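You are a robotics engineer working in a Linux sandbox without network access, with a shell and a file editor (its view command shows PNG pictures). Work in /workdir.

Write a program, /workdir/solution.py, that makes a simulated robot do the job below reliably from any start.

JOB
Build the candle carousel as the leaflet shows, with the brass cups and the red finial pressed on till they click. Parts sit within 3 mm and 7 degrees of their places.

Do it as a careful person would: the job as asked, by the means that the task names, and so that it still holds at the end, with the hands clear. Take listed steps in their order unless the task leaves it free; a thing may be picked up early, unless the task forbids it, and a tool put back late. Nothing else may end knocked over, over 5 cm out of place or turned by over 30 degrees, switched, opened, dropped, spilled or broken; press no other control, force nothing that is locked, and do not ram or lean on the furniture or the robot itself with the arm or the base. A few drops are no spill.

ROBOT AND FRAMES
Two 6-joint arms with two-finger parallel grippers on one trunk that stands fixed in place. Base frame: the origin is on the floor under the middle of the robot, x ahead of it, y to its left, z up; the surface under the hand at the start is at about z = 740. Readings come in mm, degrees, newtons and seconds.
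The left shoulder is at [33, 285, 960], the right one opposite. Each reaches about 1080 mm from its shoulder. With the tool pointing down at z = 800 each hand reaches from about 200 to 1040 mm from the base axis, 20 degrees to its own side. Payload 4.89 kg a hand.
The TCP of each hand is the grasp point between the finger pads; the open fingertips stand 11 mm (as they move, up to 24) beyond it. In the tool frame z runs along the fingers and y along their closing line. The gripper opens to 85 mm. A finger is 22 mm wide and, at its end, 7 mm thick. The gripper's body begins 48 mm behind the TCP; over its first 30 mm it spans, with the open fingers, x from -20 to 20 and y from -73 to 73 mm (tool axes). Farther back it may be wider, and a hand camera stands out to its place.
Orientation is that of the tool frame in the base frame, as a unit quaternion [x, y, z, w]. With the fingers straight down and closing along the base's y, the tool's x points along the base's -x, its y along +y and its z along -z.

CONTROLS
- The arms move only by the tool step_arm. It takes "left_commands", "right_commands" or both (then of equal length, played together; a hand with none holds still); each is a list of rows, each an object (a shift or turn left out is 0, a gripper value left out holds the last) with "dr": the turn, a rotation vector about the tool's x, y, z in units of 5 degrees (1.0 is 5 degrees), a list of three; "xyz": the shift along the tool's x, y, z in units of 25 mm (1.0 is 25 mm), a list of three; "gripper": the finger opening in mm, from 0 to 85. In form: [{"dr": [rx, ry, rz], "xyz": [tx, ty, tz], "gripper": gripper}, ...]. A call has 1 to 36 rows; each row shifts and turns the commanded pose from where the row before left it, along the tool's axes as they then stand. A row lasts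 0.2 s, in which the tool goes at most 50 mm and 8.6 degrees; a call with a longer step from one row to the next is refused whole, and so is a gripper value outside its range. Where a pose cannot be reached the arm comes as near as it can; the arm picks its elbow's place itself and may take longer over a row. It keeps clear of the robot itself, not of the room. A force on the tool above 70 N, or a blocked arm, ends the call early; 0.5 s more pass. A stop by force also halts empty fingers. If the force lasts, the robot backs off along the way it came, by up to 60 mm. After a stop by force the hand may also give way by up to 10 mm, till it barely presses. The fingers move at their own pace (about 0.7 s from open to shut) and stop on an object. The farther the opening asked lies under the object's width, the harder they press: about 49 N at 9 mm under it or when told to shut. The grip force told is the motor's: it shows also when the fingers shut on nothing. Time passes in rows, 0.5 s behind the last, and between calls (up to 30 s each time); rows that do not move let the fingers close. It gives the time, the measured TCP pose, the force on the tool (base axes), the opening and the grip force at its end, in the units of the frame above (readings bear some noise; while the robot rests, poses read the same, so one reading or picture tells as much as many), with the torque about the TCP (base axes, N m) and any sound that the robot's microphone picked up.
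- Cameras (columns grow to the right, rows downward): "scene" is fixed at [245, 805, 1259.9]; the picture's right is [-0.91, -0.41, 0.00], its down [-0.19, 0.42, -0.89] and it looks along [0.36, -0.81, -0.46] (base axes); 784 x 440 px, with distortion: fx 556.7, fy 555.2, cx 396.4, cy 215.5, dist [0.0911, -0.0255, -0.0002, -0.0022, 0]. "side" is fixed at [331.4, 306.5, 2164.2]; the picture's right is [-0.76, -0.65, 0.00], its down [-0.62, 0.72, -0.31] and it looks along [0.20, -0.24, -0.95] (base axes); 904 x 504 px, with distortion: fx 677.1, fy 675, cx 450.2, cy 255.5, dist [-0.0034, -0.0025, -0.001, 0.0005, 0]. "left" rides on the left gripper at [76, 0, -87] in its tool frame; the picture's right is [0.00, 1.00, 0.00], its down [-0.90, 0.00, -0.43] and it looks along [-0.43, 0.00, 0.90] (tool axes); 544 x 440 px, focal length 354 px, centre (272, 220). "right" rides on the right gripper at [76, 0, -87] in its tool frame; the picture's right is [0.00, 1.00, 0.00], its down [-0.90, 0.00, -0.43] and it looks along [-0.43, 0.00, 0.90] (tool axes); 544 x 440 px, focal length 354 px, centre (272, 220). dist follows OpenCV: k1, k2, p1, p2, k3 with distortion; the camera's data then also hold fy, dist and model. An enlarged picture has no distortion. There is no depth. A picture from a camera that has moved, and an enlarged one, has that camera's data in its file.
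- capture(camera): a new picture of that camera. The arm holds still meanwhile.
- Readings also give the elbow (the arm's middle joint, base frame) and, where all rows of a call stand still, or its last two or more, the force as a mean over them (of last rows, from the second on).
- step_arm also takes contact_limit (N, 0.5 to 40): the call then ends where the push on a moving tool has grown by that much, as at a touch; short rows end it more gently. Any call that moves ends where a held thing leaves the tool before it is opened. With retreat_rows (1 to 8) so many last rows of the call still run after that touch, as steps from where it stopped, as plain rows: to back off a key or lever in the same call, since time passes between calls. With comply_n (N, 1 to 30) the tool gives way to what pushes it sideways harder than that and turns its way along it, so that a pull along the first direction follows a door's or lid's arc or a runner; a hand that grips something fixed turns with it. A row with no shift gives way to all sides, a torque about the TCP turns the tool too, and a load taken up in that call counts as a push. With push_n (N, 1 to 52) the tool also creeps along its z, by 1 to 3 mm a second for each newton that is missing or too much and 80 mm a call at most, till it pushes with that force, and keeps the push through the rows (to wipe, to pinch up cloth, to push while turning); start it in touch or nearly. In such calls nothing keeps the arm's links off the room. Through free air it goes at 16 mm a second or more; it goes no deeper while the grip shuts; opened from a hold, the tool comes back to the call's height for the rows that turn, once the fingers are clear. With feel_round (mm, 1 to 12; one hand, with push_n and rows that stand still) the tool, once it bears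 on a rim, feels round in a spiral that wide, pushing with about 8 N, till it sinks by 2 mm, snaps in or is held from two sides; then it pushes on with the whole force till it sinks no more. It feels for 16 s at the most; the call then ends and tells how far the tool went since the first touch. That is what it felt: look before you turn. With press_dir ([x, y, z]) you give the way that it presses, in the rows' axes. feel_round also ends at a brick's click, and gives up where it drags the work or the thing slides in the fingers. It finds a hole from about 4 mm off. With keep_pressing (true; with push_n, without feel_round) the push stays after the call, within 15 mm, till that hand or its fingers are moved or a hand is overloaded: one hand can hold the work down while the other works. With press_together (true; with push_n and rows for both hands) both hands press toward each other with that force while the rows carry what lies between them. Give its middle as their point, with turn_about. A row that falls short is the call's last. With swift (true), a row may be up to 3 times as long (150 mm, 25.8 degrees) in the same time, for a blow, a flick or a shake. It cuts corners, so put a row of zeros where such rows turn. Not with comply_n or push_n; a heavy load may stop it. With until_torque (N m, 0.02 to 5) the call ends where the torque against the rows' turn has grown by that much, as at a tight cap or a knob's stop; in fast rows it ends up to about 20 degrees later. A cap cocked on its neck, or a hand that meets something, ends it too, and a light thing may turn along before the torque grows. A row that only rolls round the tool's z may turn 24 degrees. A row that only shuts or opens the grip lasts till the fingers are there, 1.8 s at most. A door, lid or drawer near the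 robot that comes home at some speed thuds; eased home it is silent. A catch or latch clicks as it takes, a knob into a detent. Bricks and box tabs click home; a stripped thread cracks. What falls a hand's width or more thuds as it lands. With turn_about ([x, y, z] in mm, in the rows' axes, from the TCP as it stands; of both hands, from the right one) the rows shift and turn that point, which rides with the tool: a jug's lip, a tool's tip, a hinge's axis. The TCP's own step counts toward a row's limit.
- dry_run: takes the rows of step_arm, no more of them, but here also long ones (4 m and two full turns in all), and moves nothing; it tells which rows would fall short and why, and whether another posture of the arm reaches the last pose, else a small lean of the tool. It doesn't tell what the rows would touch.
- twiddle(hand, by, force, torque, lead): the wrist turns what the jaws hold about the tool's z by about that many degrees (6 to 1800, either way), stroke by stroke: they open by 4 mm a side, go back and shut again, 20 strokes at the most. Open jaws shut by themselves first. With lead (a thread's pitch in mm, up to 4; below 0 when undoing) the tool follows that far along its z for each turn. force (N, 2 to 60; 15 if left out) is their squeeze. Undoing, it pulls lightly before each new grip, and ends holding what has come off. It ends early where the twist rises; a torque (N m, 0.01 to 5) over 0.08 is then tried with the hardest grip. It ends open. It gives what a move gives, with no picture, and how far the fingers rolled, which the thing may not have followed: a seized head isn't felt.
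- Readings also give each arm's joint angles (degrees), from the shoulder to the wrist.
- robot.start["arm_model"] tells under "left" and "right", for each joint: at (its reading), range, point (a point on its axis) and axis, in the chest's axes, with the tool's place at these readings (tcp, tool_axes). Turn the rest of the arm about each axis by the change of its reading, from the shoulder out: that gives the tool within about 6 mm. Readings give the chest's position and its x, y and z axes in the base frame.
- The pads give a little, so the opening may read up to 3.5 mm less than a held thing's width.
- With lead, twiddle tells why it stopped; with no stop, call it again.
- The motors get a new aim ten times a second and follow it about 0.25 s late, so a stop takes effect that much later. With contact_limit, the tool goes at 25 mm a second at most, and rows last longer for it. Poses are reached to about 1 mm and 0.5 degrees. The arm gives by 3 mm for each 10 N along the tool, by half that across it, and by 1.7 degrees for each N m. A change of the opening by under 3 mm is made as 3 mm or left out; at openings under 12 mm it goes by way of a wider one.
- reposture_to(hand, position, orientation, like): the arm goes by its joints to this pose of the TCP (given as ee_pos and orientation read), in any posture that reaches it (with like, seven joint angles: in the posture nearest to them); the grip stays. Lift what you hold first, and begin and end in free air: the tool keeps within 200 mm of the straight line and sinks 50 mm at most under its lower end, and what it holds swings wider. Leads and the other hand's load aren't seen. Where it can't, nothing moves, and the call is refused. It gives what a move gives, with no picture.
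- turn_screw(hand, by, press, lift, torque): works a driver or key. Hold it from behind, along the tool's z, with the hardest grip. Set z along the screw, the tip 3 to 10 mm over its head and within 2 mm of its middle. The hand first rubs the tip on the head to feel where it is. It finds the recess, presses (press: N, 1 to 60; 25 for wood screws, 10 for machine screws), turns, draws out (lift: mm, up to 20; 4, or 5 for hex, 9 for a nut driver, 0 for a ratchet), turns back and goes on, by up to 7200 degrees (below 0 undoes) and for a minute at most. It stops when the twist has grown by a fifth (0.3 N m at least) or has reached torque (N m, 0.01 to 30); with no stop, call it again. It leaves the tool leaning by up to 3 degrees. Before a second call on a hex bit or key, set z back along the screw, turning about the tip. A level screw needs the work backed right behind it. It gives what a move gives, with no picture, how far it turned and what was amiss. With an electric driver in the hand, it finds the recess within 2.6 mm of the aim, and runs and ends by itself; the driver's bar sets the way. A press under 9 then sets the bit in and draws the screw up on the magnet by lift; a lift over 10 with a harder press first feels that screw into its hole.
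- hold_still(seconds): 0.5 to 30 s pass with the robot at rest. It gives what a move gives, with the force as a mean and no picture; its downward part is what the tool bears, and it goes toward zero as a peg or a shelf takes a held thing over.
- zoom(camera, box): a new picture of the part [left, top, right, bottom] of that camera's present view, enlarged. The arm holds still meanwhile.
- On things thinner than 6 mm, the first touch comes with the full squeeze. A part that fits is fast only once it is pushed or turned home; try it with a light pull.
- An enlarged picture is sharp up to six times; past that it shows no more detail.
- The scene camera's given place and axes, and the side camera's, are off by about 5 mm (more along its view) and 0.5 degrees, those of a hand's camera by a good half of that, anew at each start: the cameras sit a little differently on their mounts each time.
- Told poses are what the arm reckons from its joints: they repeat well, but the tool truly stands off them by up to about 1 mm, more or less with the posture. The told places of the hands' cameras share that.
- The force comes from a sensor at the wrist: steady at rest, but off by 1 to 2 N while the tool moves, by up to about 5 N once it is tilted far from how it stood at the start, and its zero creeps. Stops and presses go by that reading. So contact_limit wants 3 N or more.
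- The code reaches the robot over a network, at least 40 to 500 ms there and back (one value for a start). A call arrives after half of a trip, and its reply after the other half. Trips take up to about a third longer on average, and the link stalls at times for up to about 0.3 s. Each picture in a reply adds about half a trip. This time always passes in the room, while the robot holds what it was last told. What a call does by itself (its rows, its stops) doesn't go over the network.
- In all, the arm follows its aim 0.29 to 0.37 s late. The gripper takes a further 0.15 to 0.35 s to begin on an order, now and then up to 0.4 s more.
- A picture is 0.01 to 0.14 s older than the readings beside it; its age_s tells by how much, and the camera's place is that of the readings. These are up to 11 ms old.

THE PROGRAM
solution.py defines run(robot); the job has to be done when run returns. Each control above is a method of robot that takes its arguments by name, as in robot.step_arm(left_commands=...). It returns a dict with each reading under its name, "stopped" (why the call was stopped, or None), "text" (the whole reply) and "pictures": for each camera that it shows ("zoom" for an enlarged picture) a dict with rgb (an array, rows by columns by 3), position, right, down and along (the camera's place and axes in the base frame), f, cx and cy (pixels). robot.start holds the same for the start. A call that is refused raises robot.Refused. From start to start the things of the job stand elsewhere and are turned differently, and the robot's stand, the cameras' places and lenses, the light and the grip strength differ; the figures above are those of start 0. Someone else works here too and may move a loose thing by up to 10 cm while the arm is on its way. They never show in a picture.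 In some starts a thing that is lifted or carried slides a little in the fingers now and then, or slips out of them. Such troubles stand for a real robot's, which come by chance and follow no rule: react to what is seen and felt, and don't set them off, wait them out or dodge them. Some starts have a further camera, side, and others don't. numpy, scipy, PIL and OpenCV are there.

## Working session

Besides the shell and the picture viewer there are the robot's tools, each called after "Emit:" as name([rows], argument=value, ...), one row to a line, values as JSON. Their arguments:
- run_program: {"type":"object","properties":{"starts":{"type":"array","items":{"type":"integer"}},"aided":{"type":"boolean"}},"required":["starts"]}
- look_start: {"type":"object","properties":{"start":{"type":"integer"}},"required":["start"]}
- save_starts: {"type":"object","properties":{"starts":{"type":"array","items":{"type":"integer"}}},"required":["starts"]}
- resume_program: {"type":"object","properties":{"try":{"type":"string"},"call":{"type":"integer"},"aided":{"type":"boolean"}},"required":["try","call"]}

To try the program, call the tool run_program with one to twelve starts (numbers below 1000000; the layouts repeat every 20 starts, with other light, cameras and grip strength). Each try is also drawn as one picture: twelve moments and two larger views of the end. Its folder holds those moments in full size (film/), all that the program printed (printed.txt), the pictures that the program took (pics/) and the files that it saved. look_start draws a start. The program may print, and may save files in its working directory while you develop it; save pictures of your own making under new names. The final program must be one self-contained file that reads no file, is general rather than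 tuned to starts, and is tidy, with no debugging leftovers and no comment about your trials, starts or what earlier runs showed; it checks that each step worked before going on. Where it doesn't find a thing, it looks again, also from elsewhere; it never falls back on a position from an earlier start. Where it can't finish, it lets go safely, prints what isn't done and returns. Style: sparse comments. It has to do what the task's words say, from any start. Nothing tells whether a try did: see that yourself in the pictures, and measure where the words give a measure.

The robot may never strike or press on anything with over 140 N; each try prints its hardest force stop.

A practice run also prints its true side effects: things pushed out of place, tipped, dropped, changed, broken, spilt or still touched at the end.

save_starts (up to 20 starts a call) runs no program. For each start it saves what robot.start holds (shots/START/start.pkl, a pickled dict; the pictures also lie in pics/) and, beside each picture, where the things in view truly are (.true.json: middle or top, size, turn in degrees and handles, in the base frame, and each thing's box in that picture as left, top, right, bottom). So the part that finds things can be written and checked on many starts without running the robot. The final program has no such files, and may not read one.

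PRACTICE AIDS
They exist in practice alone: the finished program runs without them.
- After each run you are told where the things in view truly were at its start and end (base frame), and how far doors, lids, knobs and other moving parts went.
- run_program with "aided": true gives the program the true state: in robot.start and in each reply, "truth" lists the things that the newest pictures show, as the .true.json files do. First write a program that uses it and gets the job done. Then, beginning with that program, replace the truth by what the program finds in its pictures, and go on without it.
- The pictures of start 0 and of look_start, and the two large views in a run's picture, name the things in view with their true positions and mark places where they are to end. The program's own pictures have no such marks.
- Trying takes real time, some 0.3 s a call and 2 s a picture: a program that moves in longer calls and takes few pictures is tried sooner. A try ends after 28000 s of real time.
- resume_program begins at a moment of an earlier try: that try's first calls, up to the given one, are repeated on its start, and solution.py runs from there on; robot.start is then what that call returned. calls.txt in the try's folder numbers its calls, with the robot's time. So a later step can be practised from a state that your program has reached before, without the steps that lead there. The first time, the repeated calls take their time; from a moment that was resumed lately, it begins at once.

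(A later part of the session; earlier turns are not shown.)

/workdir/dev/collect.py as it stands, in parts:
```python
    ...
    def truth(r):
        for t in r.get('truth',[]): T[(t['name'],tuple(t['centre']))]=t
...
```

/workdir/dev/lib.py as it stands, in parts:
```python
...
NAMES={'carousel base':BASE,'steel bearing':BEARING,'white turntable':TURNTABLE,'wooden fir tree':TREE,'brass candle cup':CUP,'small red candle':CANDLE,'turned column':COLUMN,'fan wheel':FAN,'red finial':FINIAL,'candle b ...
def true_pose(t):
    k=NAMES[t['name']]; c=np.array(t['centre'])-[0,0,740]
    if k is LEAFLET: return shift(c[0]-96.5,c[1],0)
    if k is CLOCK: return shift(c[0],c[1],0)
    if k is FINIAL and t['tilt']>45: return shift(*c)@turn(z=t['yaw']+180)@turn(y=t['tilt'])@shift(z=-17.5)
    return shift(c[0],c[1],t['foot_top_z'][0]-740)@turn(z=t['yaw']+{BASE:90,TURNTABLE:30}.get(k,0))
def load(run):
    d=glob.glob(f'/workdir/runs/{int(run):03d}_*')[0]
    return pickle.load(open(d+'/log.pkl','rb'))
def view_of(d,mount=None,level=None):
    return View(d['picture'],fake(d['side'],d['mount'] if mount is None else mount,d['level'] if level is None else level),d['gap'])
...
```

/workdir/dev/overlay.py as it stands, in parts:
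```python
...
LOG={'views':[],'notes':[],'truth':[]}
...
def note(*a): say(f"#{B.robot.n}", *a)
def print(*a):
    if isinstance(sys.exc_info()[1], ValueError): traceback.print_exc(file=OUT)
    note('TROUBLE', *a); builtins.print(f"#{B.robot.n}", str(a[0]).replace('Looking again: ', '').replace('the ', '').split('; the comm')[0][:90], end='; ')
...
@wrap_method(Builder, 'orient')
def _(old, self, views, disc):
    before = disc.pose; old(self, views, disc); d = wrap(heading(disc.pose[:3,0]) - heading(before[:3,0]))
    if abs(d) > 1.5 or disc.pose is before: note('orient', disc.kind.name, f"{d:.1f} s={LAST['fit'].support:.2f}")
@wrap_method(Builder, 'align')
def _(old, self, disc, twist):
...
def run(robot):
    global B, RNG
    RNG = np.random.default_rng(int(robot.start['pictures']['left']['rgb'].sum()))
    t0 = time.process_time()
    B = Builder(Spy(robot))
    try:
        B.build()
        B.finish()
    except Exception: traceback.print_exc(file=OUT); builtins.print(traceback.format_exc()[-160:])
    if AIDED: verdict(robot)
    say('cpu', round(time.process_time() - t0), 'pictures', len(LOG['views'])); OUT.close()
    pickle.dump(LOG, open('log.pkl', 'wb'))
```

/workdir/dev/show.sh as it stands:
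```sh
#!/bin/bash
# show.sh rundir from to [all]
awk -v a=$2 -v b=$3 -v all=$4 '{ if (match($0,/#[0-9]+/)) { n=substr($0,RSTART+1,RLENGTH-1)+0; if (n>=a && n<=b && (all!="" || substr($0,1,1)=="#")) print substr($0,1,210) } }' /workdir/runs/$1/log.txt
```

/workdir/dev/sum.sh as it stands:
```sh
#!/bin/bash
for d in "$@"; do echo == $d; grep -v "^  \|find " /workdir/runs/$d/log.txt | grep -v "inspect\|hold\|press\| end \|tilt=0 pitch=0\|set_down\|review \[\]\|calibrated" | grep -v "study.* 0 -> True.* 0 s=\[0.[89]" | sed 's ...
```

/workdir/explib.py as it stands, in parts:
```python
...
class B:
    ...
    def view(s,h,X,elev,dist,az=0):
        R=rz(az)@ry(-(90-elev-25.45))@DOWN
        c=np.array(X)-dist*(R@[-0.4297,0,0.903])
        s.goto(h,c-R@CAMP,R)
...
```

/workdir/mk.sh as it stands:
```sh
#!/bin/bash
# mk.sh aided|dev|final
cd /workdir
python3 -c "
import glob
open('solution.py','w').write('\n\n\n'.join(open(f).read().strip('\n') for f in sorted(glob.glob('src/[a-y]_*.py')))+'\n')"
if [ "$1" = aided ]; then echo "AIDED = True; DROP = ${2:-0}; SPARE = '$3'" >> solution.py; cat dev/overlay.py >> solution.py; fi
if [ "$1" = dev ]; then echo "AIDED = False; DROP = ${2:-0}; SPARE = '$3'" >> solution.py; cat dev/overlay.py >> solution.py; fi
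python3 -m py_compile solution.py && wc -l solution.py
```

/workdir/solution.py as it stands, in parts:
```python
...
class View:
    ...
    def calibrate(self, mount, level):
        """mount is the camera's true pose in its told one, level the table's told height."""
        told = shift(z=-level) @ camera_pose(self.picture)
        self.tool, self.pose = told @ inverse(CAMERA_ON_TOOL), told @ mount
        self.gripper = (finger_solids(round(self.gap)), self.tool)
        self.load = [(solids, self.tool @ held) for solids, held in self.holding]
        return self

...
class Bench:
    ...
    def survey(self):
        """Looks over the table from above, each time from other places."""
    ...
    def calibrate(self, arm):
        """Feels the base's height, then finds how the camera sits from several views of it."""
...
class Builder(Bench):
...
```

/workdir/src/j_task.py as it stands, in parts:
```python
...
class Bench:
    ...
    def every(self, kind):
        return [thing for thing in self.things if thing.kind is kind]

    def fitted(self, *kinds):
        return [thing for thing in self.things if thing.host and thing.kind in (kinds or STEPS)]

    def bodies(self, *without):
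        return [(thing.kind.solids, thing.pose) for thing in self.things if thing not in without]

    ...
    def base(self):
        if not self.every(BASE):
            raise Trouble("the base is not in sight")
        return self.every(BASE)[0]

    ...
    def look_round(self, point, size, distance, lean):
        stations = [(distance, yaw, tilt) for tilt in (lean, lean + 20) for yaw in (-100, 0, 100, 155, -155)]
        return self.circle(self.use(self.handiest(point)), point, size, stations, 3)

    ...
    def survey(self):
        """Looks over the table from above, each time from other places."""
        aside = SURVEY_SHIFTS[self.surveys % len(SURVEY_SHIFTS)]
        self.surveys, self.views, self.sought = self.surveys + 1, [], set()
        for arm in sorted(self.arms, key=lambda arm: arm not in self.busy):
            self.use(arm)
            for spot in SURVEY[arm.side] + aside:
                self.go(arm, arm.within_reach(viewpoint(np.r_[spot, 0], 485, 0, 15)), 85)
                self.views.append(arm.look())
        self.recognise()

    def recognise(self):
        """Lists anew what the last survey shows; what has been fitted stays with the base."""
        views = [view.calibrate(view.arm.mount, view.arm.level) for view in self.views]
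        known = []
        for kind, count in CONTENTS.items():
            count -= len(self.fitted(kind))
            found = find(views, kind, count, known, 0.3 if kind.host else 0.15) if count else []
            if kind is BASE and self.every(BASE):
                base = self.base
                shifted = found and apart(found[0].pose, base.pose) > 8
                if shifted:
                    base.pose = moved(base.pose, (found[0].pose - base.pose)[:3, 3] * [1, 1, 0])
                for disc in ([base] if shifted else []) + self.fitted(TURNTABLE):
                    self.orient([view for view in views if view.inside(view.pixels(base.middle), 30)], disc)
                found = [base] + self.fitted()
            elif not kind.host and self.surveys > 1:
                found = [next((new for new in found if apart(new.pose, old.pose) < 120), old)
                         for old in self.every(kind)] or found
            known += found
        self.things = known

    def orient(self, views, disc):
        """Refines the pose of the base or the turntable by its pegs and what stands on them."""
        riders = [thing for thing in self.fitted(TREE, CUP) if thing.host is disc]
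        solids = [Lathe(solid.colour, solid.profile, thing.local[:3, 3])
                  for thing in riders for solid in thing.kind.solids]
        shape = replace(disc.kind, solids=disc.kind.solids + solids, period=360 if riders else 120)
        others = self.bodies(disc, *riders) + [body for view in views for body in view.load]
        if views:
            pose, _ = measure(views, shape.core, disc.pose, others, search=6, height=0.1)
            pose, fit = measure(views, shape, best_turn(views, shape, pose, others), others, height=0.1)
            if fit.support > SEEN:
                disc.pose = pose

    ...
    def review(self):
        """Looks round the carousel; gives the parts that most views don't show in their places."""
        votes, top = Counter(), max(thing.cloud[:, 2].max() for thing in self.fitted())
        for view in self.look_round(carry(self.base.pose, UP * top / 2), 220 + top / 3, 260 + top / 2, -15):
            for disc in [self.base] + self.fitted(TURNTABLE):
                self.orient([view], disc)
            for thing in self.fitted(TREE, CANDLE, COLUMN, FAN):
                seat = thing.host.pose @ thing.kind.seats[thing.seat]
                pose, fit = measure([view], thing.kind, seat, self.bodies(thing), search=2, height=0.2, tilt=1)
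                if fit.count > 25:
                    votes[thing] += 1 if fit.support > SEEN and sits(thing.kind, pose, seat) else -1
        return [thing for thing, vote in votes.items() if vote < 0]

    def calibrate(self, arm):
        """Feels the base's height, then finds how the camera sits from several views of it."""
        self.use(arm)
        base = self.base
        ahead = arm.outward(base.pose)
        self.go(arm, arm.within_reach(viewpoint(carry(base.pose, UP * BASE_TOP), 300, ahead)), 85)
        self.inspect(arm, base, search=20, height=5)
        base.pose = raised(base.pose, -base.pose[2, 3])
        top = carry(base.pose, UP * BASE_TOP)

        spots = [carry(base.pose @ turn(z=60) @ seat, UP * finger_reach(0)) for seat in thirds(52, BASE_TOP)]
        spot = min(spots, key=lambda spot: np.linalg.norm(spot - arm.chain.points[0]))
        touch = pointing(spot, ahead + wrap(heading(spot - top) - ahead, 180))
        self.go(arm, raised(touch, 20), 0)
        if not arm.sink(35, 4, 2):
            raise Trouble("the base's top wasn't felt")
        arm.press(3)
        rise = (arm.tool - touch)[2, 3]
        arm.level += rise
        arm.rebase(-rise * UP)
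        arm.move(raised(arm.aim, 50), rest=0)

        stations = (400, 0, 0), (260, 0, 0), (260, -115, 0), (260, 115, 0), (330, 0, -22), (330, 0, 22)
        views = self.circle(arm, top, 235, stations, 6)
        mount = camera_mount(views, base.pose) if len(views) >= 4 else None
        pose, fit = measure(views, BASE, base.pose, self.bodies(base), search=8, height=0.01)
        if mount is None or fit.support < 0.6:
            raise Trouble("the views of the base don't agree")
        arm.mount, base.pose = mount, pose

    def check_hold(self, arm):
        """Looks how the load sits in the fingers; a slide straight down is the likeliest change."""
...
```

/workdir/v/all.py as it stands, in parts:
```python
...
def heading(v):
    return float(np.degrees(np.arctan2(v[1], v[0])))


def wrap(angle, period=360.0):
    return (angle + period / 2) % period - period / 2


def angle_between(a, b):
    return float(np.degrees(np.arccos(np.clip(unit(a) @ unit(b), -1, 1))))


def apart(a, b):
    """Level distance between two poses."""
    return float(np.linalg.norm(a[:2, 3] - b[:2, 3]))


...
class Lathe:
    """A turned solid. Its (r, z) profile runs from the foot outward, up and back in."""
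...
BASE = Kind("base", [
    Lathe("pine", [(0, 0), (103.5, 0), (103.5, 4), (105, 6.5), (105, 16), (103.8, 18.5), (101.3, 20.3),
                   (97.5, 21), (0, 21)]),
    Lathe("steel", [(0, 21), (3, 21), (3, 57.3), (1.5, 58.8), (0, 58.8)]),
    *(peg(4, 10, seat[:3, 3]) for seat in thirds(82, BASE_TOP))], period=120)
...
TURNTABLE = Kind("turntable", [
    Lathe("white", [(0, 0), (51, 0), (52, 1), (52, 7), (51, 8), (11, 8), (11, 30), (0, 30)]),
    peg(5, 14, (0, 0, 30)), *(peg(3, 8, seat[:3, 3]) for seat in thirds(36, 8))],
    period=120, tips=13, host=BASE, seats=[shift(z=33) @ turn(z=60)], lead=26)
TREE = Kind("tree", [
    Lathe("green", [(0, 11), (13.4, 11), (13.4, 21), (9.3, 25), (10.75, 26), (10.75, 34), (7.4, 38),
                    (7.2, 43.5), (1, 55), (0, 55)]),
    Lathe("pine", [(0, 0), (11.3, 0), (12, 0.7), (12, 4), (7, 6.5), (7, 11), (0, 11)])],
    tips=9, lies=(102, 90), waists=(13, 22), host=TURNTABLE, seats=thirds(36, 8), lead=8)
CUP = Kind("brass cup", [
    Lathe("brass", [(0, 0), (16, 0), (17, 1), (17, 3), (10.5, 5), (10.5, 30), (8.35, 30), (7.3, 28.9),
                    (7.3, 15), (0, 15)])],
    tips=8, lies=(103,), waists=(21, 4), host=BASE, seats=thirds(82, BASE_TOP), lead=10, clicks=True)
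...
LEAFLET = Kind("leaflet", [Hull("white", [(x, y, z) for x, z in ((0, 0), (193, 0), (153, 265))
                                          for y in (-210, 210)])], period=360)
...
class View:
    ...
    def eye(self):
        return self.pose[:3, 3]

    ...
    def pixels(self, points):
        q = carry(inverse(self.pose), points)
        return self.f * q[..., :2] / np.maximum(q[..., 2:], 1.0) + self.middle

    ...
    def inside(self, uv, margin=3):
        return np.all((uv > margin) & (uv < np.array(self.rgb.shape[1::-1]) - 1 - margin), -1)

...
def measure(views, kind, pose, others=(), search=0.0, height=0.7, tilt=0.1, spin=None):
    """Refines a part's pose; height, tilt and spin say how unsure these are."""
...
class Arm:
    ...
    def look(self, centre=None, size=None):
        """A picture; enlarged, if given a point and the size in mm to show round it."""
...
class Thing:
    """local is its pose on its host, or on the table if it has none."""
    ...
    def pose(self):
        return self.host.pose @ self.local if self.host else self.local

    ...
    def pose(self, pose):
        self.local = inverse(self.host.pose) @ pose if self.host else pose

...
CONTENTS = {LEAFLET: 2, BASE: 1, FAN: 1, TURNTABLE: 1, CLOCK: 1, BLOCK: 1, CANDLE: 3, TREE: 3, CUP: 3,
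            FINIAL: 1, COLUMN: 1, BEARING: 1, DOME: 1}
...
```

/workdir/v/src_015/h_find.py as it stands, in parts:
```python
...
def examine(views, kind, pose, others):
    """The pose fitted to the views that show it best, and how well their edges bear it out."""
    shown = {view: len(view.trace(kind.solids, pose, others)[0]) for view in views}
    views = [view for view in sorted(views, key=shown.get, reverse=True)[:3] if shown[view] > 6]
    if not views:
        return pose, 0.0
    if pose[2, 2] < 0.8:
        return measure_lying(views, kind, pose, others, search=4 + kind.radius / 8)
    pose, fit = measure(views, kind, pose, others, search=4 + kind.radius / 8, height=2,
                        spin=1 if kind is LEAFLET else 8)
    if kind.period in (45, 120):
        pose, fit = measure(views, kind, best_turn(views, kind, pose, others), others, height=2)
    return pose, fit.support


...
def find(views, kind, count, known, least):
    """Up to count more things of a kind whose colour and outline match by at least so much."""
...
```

```bash
cd /workdir && python3 - <<'E'
def edit(f, pairs):
    s=open(f).read()
    for a,b in pairs:
        assert s.count(a)==1,(f,a,s.count(a))
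        s=s.replace(a,b)
    open(f,'w').write(s)
edit('src/j_task.py',[
("""                self.views.append(arm.look())
        self.recognise()
""","""                self.views.append(arm.look())
        before = [base.pose for base in self.every(BASE)]
        self.recognise()
        if before and apart(before[0], self.base.pose) > 3:
            self.orient(self.look_round(self.base.middle, 235, 320, 0), self.base, *self.fitted(TURNTABLE))
"""),
("""                for disc in ([base] if shifted else []) + self.fitted(TURNTABLE):
                    self.orient([view for view in views if view.inside(view.pixels(base.middle), 30)], disc)
""","""                showing = [view for view in views if view.inside(view.pixels(base.middle), 30)]
                self.orient(showing, *([base] if shifted else []), *self.fitted(TURNTABLE))
"""),
('''    def orient(self, views, disc):
        """Refines the pose of the base or the turntable by its pegs and what stands on them."""
        riders = [thing for thing in self.fitted(TREE, CUP) if thing.host is disc]
        solids = [Lathe(solid.colour, solid.profile, thing.local[:3, 3])
                  for thing in riders for solid in thing.kind.solids]
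        shape = replace(disc.kind, solids=disc.kind.solids + solids, period=360 if riders else 120)
        others = self.bodies(disc, *riders) + [body for view in views for body in view.load]
        if views:
''','''    def orient(self, views, *discs):
        """Refines the poses of the base or the turntable by their pegs and what stands on these."""
        for disc in discs if views else ():
            riders = [thing for thing in self.fitted(TREE, CUP) if thing.host is disc]
            solids = [Lathe(solid.colour, solid.profile, thing.local[:3, 3])
                      for thing in riders for solid in thing.kind.solids]
            shape = replace(disc.kind, solids=disc.kind.solids + solids, period=360 if riders else 120)
            others = self.bodies(disc, *riders) + [body for view in views for body in view.load]
'''),
("""            for disc in [self.base] + self.fitted(TURNTABLE):
                self.orient([view], disc)
""","""            self.orient([view], self.base, *self.fitted(TURNTABLE))
"""),
("""        arm.mount, base.pose = mount, pose
""","""        arm.mount, base.pose = mount, pose
        self.orient(views, base)
"""),
])
edit('dev/overlay.py',[
("""def _(old, self, views, disc):
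    before = disc.pose; old(self, views, disc); d = wrap(heading(disc.pose[:3,0]) - heading(before[:3,0]))
    if abs(d) > 1.5 or disc.pose is before: note('orient', disc.kind.name, f"{d:.1f} s={LAST['fit'].support:.2f}")
""","""def _(old, self, views, *discs):
  for disc in discs:
    before = disc.pose; old(self, views, disc); d = wrap(heading(disc.pose[:3,0]) - heading(before[:3,0]))
    if abs(d) > 1.5 or disc.pose is before: note('orient', disc.kind.name, f"{d:.1f} s={LAST['fit'].support:.2f}")
""")])
E
sed -n '/def orient/,/def inspect/p' src/j_task.py; ./mk.sh dev
```

```text
    def orient(self, views, *discs):
        """Refines the poses of the base or the turntable by their pegs and what stands on these."""
        for disc in discs if views else ():
            riders = [thing for thing in self.fitted(TREE, CUP) if thing.host is disc]
            solids = [Lathe(solid.colour, solid.profile, thing.local[:3, 3])
                      for thing in riders for solid in thing.kind.solids]
            shape = replace(disc.kind, solids=disc.kind.solids + solids, period=360 if riders else 120)
            others = self.bodies(disc, *riders) + [body for view in views for body in view.load]
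            pose, _ = measure(views, shape.core, disc.pose, others, search=6, height=0.1)
            pose, fit = measure(views, shape, best_turn(views, shape, pose, others), others, height=0.1)
            if fit.support > SEEN:
                disc.pose = pose

    def inspect(self, arm, thing, earlier=(), **unsure):
1970 solution.py
```

Emit:
run_program(starts=[9,10,11,12])

```text
start 9: the program ran to its end; ended at 1263 s after 467 calls; force stops 0; side effects: none; picture: runs/018_start9/film.png
truly, at the start (base frame, mm): carousel base middle [541.0, 119.0, 769.0], turned -97.0 degrees; steel bearing middle [731.0, 171.0, 746.0], turned -48.0 degrees; white turntable middle [780.0, 456.0, 762.0], turned -117.0 degrees; wooden fir tree middle [890.0, 169.0, 767.0], turned 55.0 degrees; wooden fir tree middle [674.0, 336.0, 767.0], turned -147.0 degrees; wooden fir tree middle [751.0, 250.0, 767.0], turned -112.0 degrees; turned column middle [894.0, 333.0, 817.0], turned 97.0 degrees; fan wheel middle [806.0, -160.0, 757.0], turned -46.0 degrees; small red candle middle [587.0, -61.0, 781.0], turned 101.0 degrees; small red candle middle [596.0, -105.0, 781.0], turned 101.0 degrees; small red candle middle [605.0, -149.0, 781.0], turned 101.0 degrees; red finial middle [846.0, 239.0, 751.0], turned 3.0 degrees; brass candle cup middle [907.0, 395.0, 755.0], turned -94.0 degrees; brass candle cup middle [784.0, 165.0, 755.0], turned 102.0 degrees; brass candle cup middle [858.0, 67.0, 755.0], turned -144.0 degrees; candle block middle [596.0, -105.0, 751.0], turned 101.0 degrees
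truly, at the end (base frame, mm): carousel base middle [541.0, 119.0, 769.0], turned -97.0 degrees; steel bearing middle [541.0, 119.0, 767.0], turned -55.0 degrees; white turntable middle [541.0, 119.0, 795.0], turned -95.0 degrees; wooden fir tree middle [556.0, 86.0, 808.0], turned 22.0 degrees; wooden fir tree middle [561.0, 148.0, 808.0], turned -107.0 degrees; wooden fir tree middle [505.0, 122.0, 808.0], turned -134.0 degrees; turned column middle [540.0, 119.0, 880.0], turned 78.0 degrees; fan wheel middle [540.0, 119.0, 930.0], turned -35.0 degrees; small red candle middle [492.0, 53.0, 811.0], turned 124.0 degrees; small red candle middle [509.0, 194.0, 811.0], turned 80.0 degrees; small red candle middle [623.0, 109.0, 811.0], turned 170.0 degrees; red finial middle [540.0, 119.0, 965.0], turned -68.0 degrees; brass candle cup middle [492.0, 53.0, 776.0], turned -10.0 degrees; brass candle cup middle [622.0, 109.0, 776.0], turned 94.0 degrees; brass candle cup middle [509.0, 194.0, 776.0], turned 179.0 degrees; clock head middle [670.0, 595.0, 783.0], turned -90.0 degrees

start 10: the program ran to its end; ended at 1382 s after 507 calls; force stops 0; side effects: none; picture: runs/018_start10/film.png
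truly, at the start (base frame, mm): carousel base middle [695.0, 70.0, 769.0], turned -90.0 degrees; steel bearing middle [498.0, 120.0, 746.0], turned 116.0 degrees; white turntable middle [662.0, 326.0, 762.0], turned -97.0 degrees; wooden fir tree middle [893.0, 388.0, 767.0], turned 173.0 degrees; wooden fir tree middle [450.0, 210.0, 767.0], turned 166.0 degrees; wooden fir tree middle [845.0, 266.0, 767.0], turned -98.0 degrees; turned column middle [850.0, 128.0, 817.0], turned 75.0 degrees; fan wheel middle [717.0, -268.0, 757.0], turned -169.0 degrees; small red candle middle [517.0, 14.0, 781.0], turned 98.0 degrees; small red candle middle [523.0, -31.0, 781.0], turned 98.0 degrees; small red candle middle [530.0, -75.0, 781.0], turned 98.0 degrees; red finial middle [879.0, 330.0, 751.0], turned -104.0 degrees; brass candle cup middle [549.0, 210.0, 755.0], turned -169.0 degrees; brass candle cup middle [721.0, 230.0, 755.0], turned -85.0 degrees; brass candle cup middle [853.0, 187.0, 755.0], turned -63.0 degrees; candle block middle [523.0, -31.0, 751.0], turned 98.0 degrees
truly, at the end (base frame, mm): carousel base middle [694.0, 71.0, 769.0], turned -90.0 degrees; steel bearing middle [694.0, 71.0, 767.0], turned 117.0 degrees; white turntable middle [694.0, 71.0, 795.0], turned -90.0 degrees; wooden fir tree middle [712.0, 40.0, 808.0], turned 98.0 degrees; wooden fir tree middle [712.0, 102.0, 808.0], turned -148.0 degrees; wooden fir tree middle [658.0, 72.0, 808.0], turned -113.0 degrees; turned column middle [694.0, 71.0, 880.0], turned 75.0 degrees; fan wheel middle [694.0, 71.0, 930.0], turned -120.0 degrees; small red candle middle [776.0, 71.0, 811.0], turned 127.0 degrees; small red candle middle [653.0, 0.0, 811.0], turned 98.0 degrees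; small red candle middle [653.0, 141.0, 811.0], turned 68.0 degrees; red finial middle [694.0, 71.0, 965.0], turned -5.0 degrees; brass candle cup middle [776.0, 71.0, 776.0], turned 175.0 degrees; brass candle cup middle [653.0, 142.0, 776.0], turned -112.0 degrees; brass candle cup middle [653.0, 0.0, 776.0], turned 26.0 degrees; clock head middle [620.0, 545.0, 783.0], turned -90.0 degrees
#362 no loose fan wheel is in sight; #383 no loose fan wheel is in sight;

start 11: the program ran to its end; ended at 1095 s after 444 calls; force stops 0; side effects: none; picture: runs/018_start11/film.png
truly, at the start (base frame, mm): carousel base middle [578.0, 209.0, 769.0], turned -96.0 degrees; steel bearing middle [789.0, 131.0, 746.0], turned 113.0 degrees; white turntable middle [580.0, 427.0, 762.0], turned 106.0 degrees; wooden fir tree middle [729.0, 298.0, 767.0], turned -154.0 degrees; wooden fir tree middle [776.0, 383.0, 767.0], turned 2.0 degrees; wooden fir tree middle [850.0, 374.0, 767.0], turned 91.0 degrees; turned column middle [864.0, 291.0, 817.0], turned 72.0 degrees; fan wheel middle [739.0, -132.0, 757.0], turned -70.0 degrees; small red candle middle [581.0, 23.0, 781.0], turned 85.0 degrees; small red candle middle [577.0, -21.0, 781.0], turned 85.0 degrees; small red candle middle [572.0, -66.0, 781.0], turned 85.0 degrees; red finial middle [677.0, 28.0, 751.0], turned -55.0 degrees; brass candle cup middle [839.0, 215.0, 755.0], turned 123.0 degrees; brass candle cup middle [845.0, 127.0, 755.0], turned -64.0 degrees; brass candle cup middle [808.0, 65.0, 755.0], turned 168.0 degrees; candle block middle [577.0, -21.0, 751.0], turned 85.0 degrees
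truly, at the end (base frame, mm): carousel base middle [577.0, 210.0, 769.0], turned -96.0 degrees; steel bearing middle [578.0, 210.0, 767.0], turned 107.0 degrees; white turntable middle [577.0, 209.0, 795.0], turned 25.0 degrees; wooden fir tree middle [597.0, 239.0, 808.0], turned -129.0 degrees; wooden fir tree middle [541.0, 213.0, 808.0], turned -20.0 degrees; wooden fir tree middle [592.0, 177.0, 808.0], turned 86.0 degrees; turned column middle [577.0, 209.0, 880.0], turned 68.0 degrees; fan wheel middle [577.0, 209.0, 930.0], turned -35.0 degrees; small red candle middle [529.0, 143.0, 811.0], turned 93.0 degrees; small red candle middle [544.0, 284.0, 811.0], turned 79.0 degrees; small red candle middle [659.0, 200.0, 811.0], turned 80.0 degrees; red finial middle [577.0, 209.0, 965.0], turned -20.0 degrees; brass candle cup middle [529.0, 144.0, 776.0], turned 117.0 degrees; brass candle cup middle [544.0, 285.0, 776.0], turned -101.0 degrees; brass candle cup middle [659.0, 200.0, 776.0], turned 159.0 degrees; clock head middle [620.0, 595.0, 783.0], turned -90.0 degrees

start 12: the program ran to its end; ended at 1433 s after 502 calls; force stops 0; side effects: none; picture: runs/018_start12/film.png
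truly, at the start (base frame, mm): carousel base middle [485.0, 49.0, 769.0], turned -170.0 degrees; steel bearing middle [716.0, 117.0, 746.0], turned 7.0 degrees; white turntable middle [485.0, 254.0, 762.0], turned 68.0 degrees; wooden fir tree middle [801.0, 232.0, 767.0], turned -23.0 degrees; wooden fir tree middle [685.0, 243.0, 767.0], turned -36.0 degrees; wooden fir tree middle [740.0, 179.0, 767.0], turned 65.0 degrees; turned column middle [768.0, 107.0, 817.0], turned 104.0 degrees; fan wheel middle [745.0, -368.0, 757.0], turned 173.0 degrees; small red candle middle [582.0, -136.0, 781.0], turned 70.0 degrees; small red candle middle [567.0, -178.0, 781.0], turned 70.0 degrees; small red candle middle [551.0, -220.0, 781.0], turned 70.0 degrees; red finial middle [816.0, -68.0, 751.0], turned -144.0 degrees; brass candle cup middle [732.0, -10.0, 755.0], turned 81.0 degrees; brass candle cup middle [671.0, 4.0, 755.0], turned 59.0 degrees; brass candle cup middle [756.0, -126.0, 755.0], turned 83.0 degrees; clear dome middle [745.0, 480.0, 834.0], turned 90.0 degrees
truly, at the end (base frame, mm): carousel base middle [485.0, 49.0, 769.0], turned -170.0 degrees; steel bearing middle [485.0, 49.0, 767.0], turned 1.0 degrees; white turntable middle [484.0, 49.0, 795.0], turned 69.0 degrees; wooden fir tree middle [518.0, 36.0, 808.0], turned -43.0 degrees; wooden fir tree middle [479.0, 84.0, 808.0], turned -86.0 degrees; wooden fir tree middle [456.0, 26.0, 808.0], turned 106.0 degrees; turned column middle [484.0, 49.0, 880.0], turned 82.0 degrees; fan wheel middle [484.0, 49.0, 930.0], turned -126.0 degrees; small red candle middle [499.0, -31.0, 811.0], turned 77.0 degrees; small red candle middle [407.0, 77.0, 811.0], turned 79.0 degrees; small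 red candle middle [548.0, 102.0, 811.0], turned 80.0 degrees; red finial middle [484.0, 49.0, 965.0], turned -63.0 degrees; brass candle cup middle [499.0, -32.0, 776.0], turned 136.0 degrees; brass candle cup middle [547.0, 102.0, 776.0], turned 97.0 degrees; brass candle cup middle [408.0, 77.0, 776.0], turned 78.0 degrees; clock head middle [570.0, 445.0, 783.0], turned -90.0 degrees
#61 left arm did not get there (18 mm off); #63 left arm did not get there (18 mm off);
```

```bash
cd /workdir; dev/sum.sh 018_start9 018_start10 018_start11 018_start12
```

```text
== 018_start9
#172 orient turntable 2.2 s=0.81
#334 orient turntable -2.2 s=0.83
#386 take finial left tilt=88 pitch=100 lean=12 twist=7 width=20 gap=36
#401 take finial right tilt=88 pitch=70 lean=18 twist=39 width=20 gap=36
#417 take finial right tilt=88 pitch=58 lean=30 twist=111 width=20 gap=36
cpu 228 pictures 144
== 018_start10
#320 align -2.4
#362 TROUBLE no loose fan wheel is in sight
#383 TROUBLE no loose fan wheel is in sight
#442 take finial left tilt=88 pitch=70 lean=18 twist=69 width=20 gap=36
#457 take finial left tilt=88 pitch=58 lean=30 twist=143 width=20 gap=36
cpu 322 pictures 166
== 018_start11
#378 take finial left tilt=88 pitch=115 lean=27 twist=33 width=20 gap=36
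#394 take finial right tilt=88 pitch=58 lean=30 twist=39 width=20 gap=36
cpu 227 pictures 139
== 018_start12
#61 TROUBLE the left arm did not get there (18 mm off)
#63 TROUBLE the left arm did not get there (18 mm off)
#85 study bearing [717. 116.   6.] 0 -> True [717. 116.   6.] 0 s=[0.74, 0.83, 0.79] 
#85 take bearing left tilt=0 pitch=15 lean=15 twist=10 width=22 gap=38
#364 align 2.2
#437 take finial right tilt=88 pitch=70 lean=18 twist=22 width=20 gap=36
#451 take finial right tilt=88 pitch=58 lean=30 twist=129 width=20 gap=36
cpu 309 pictures 160
```

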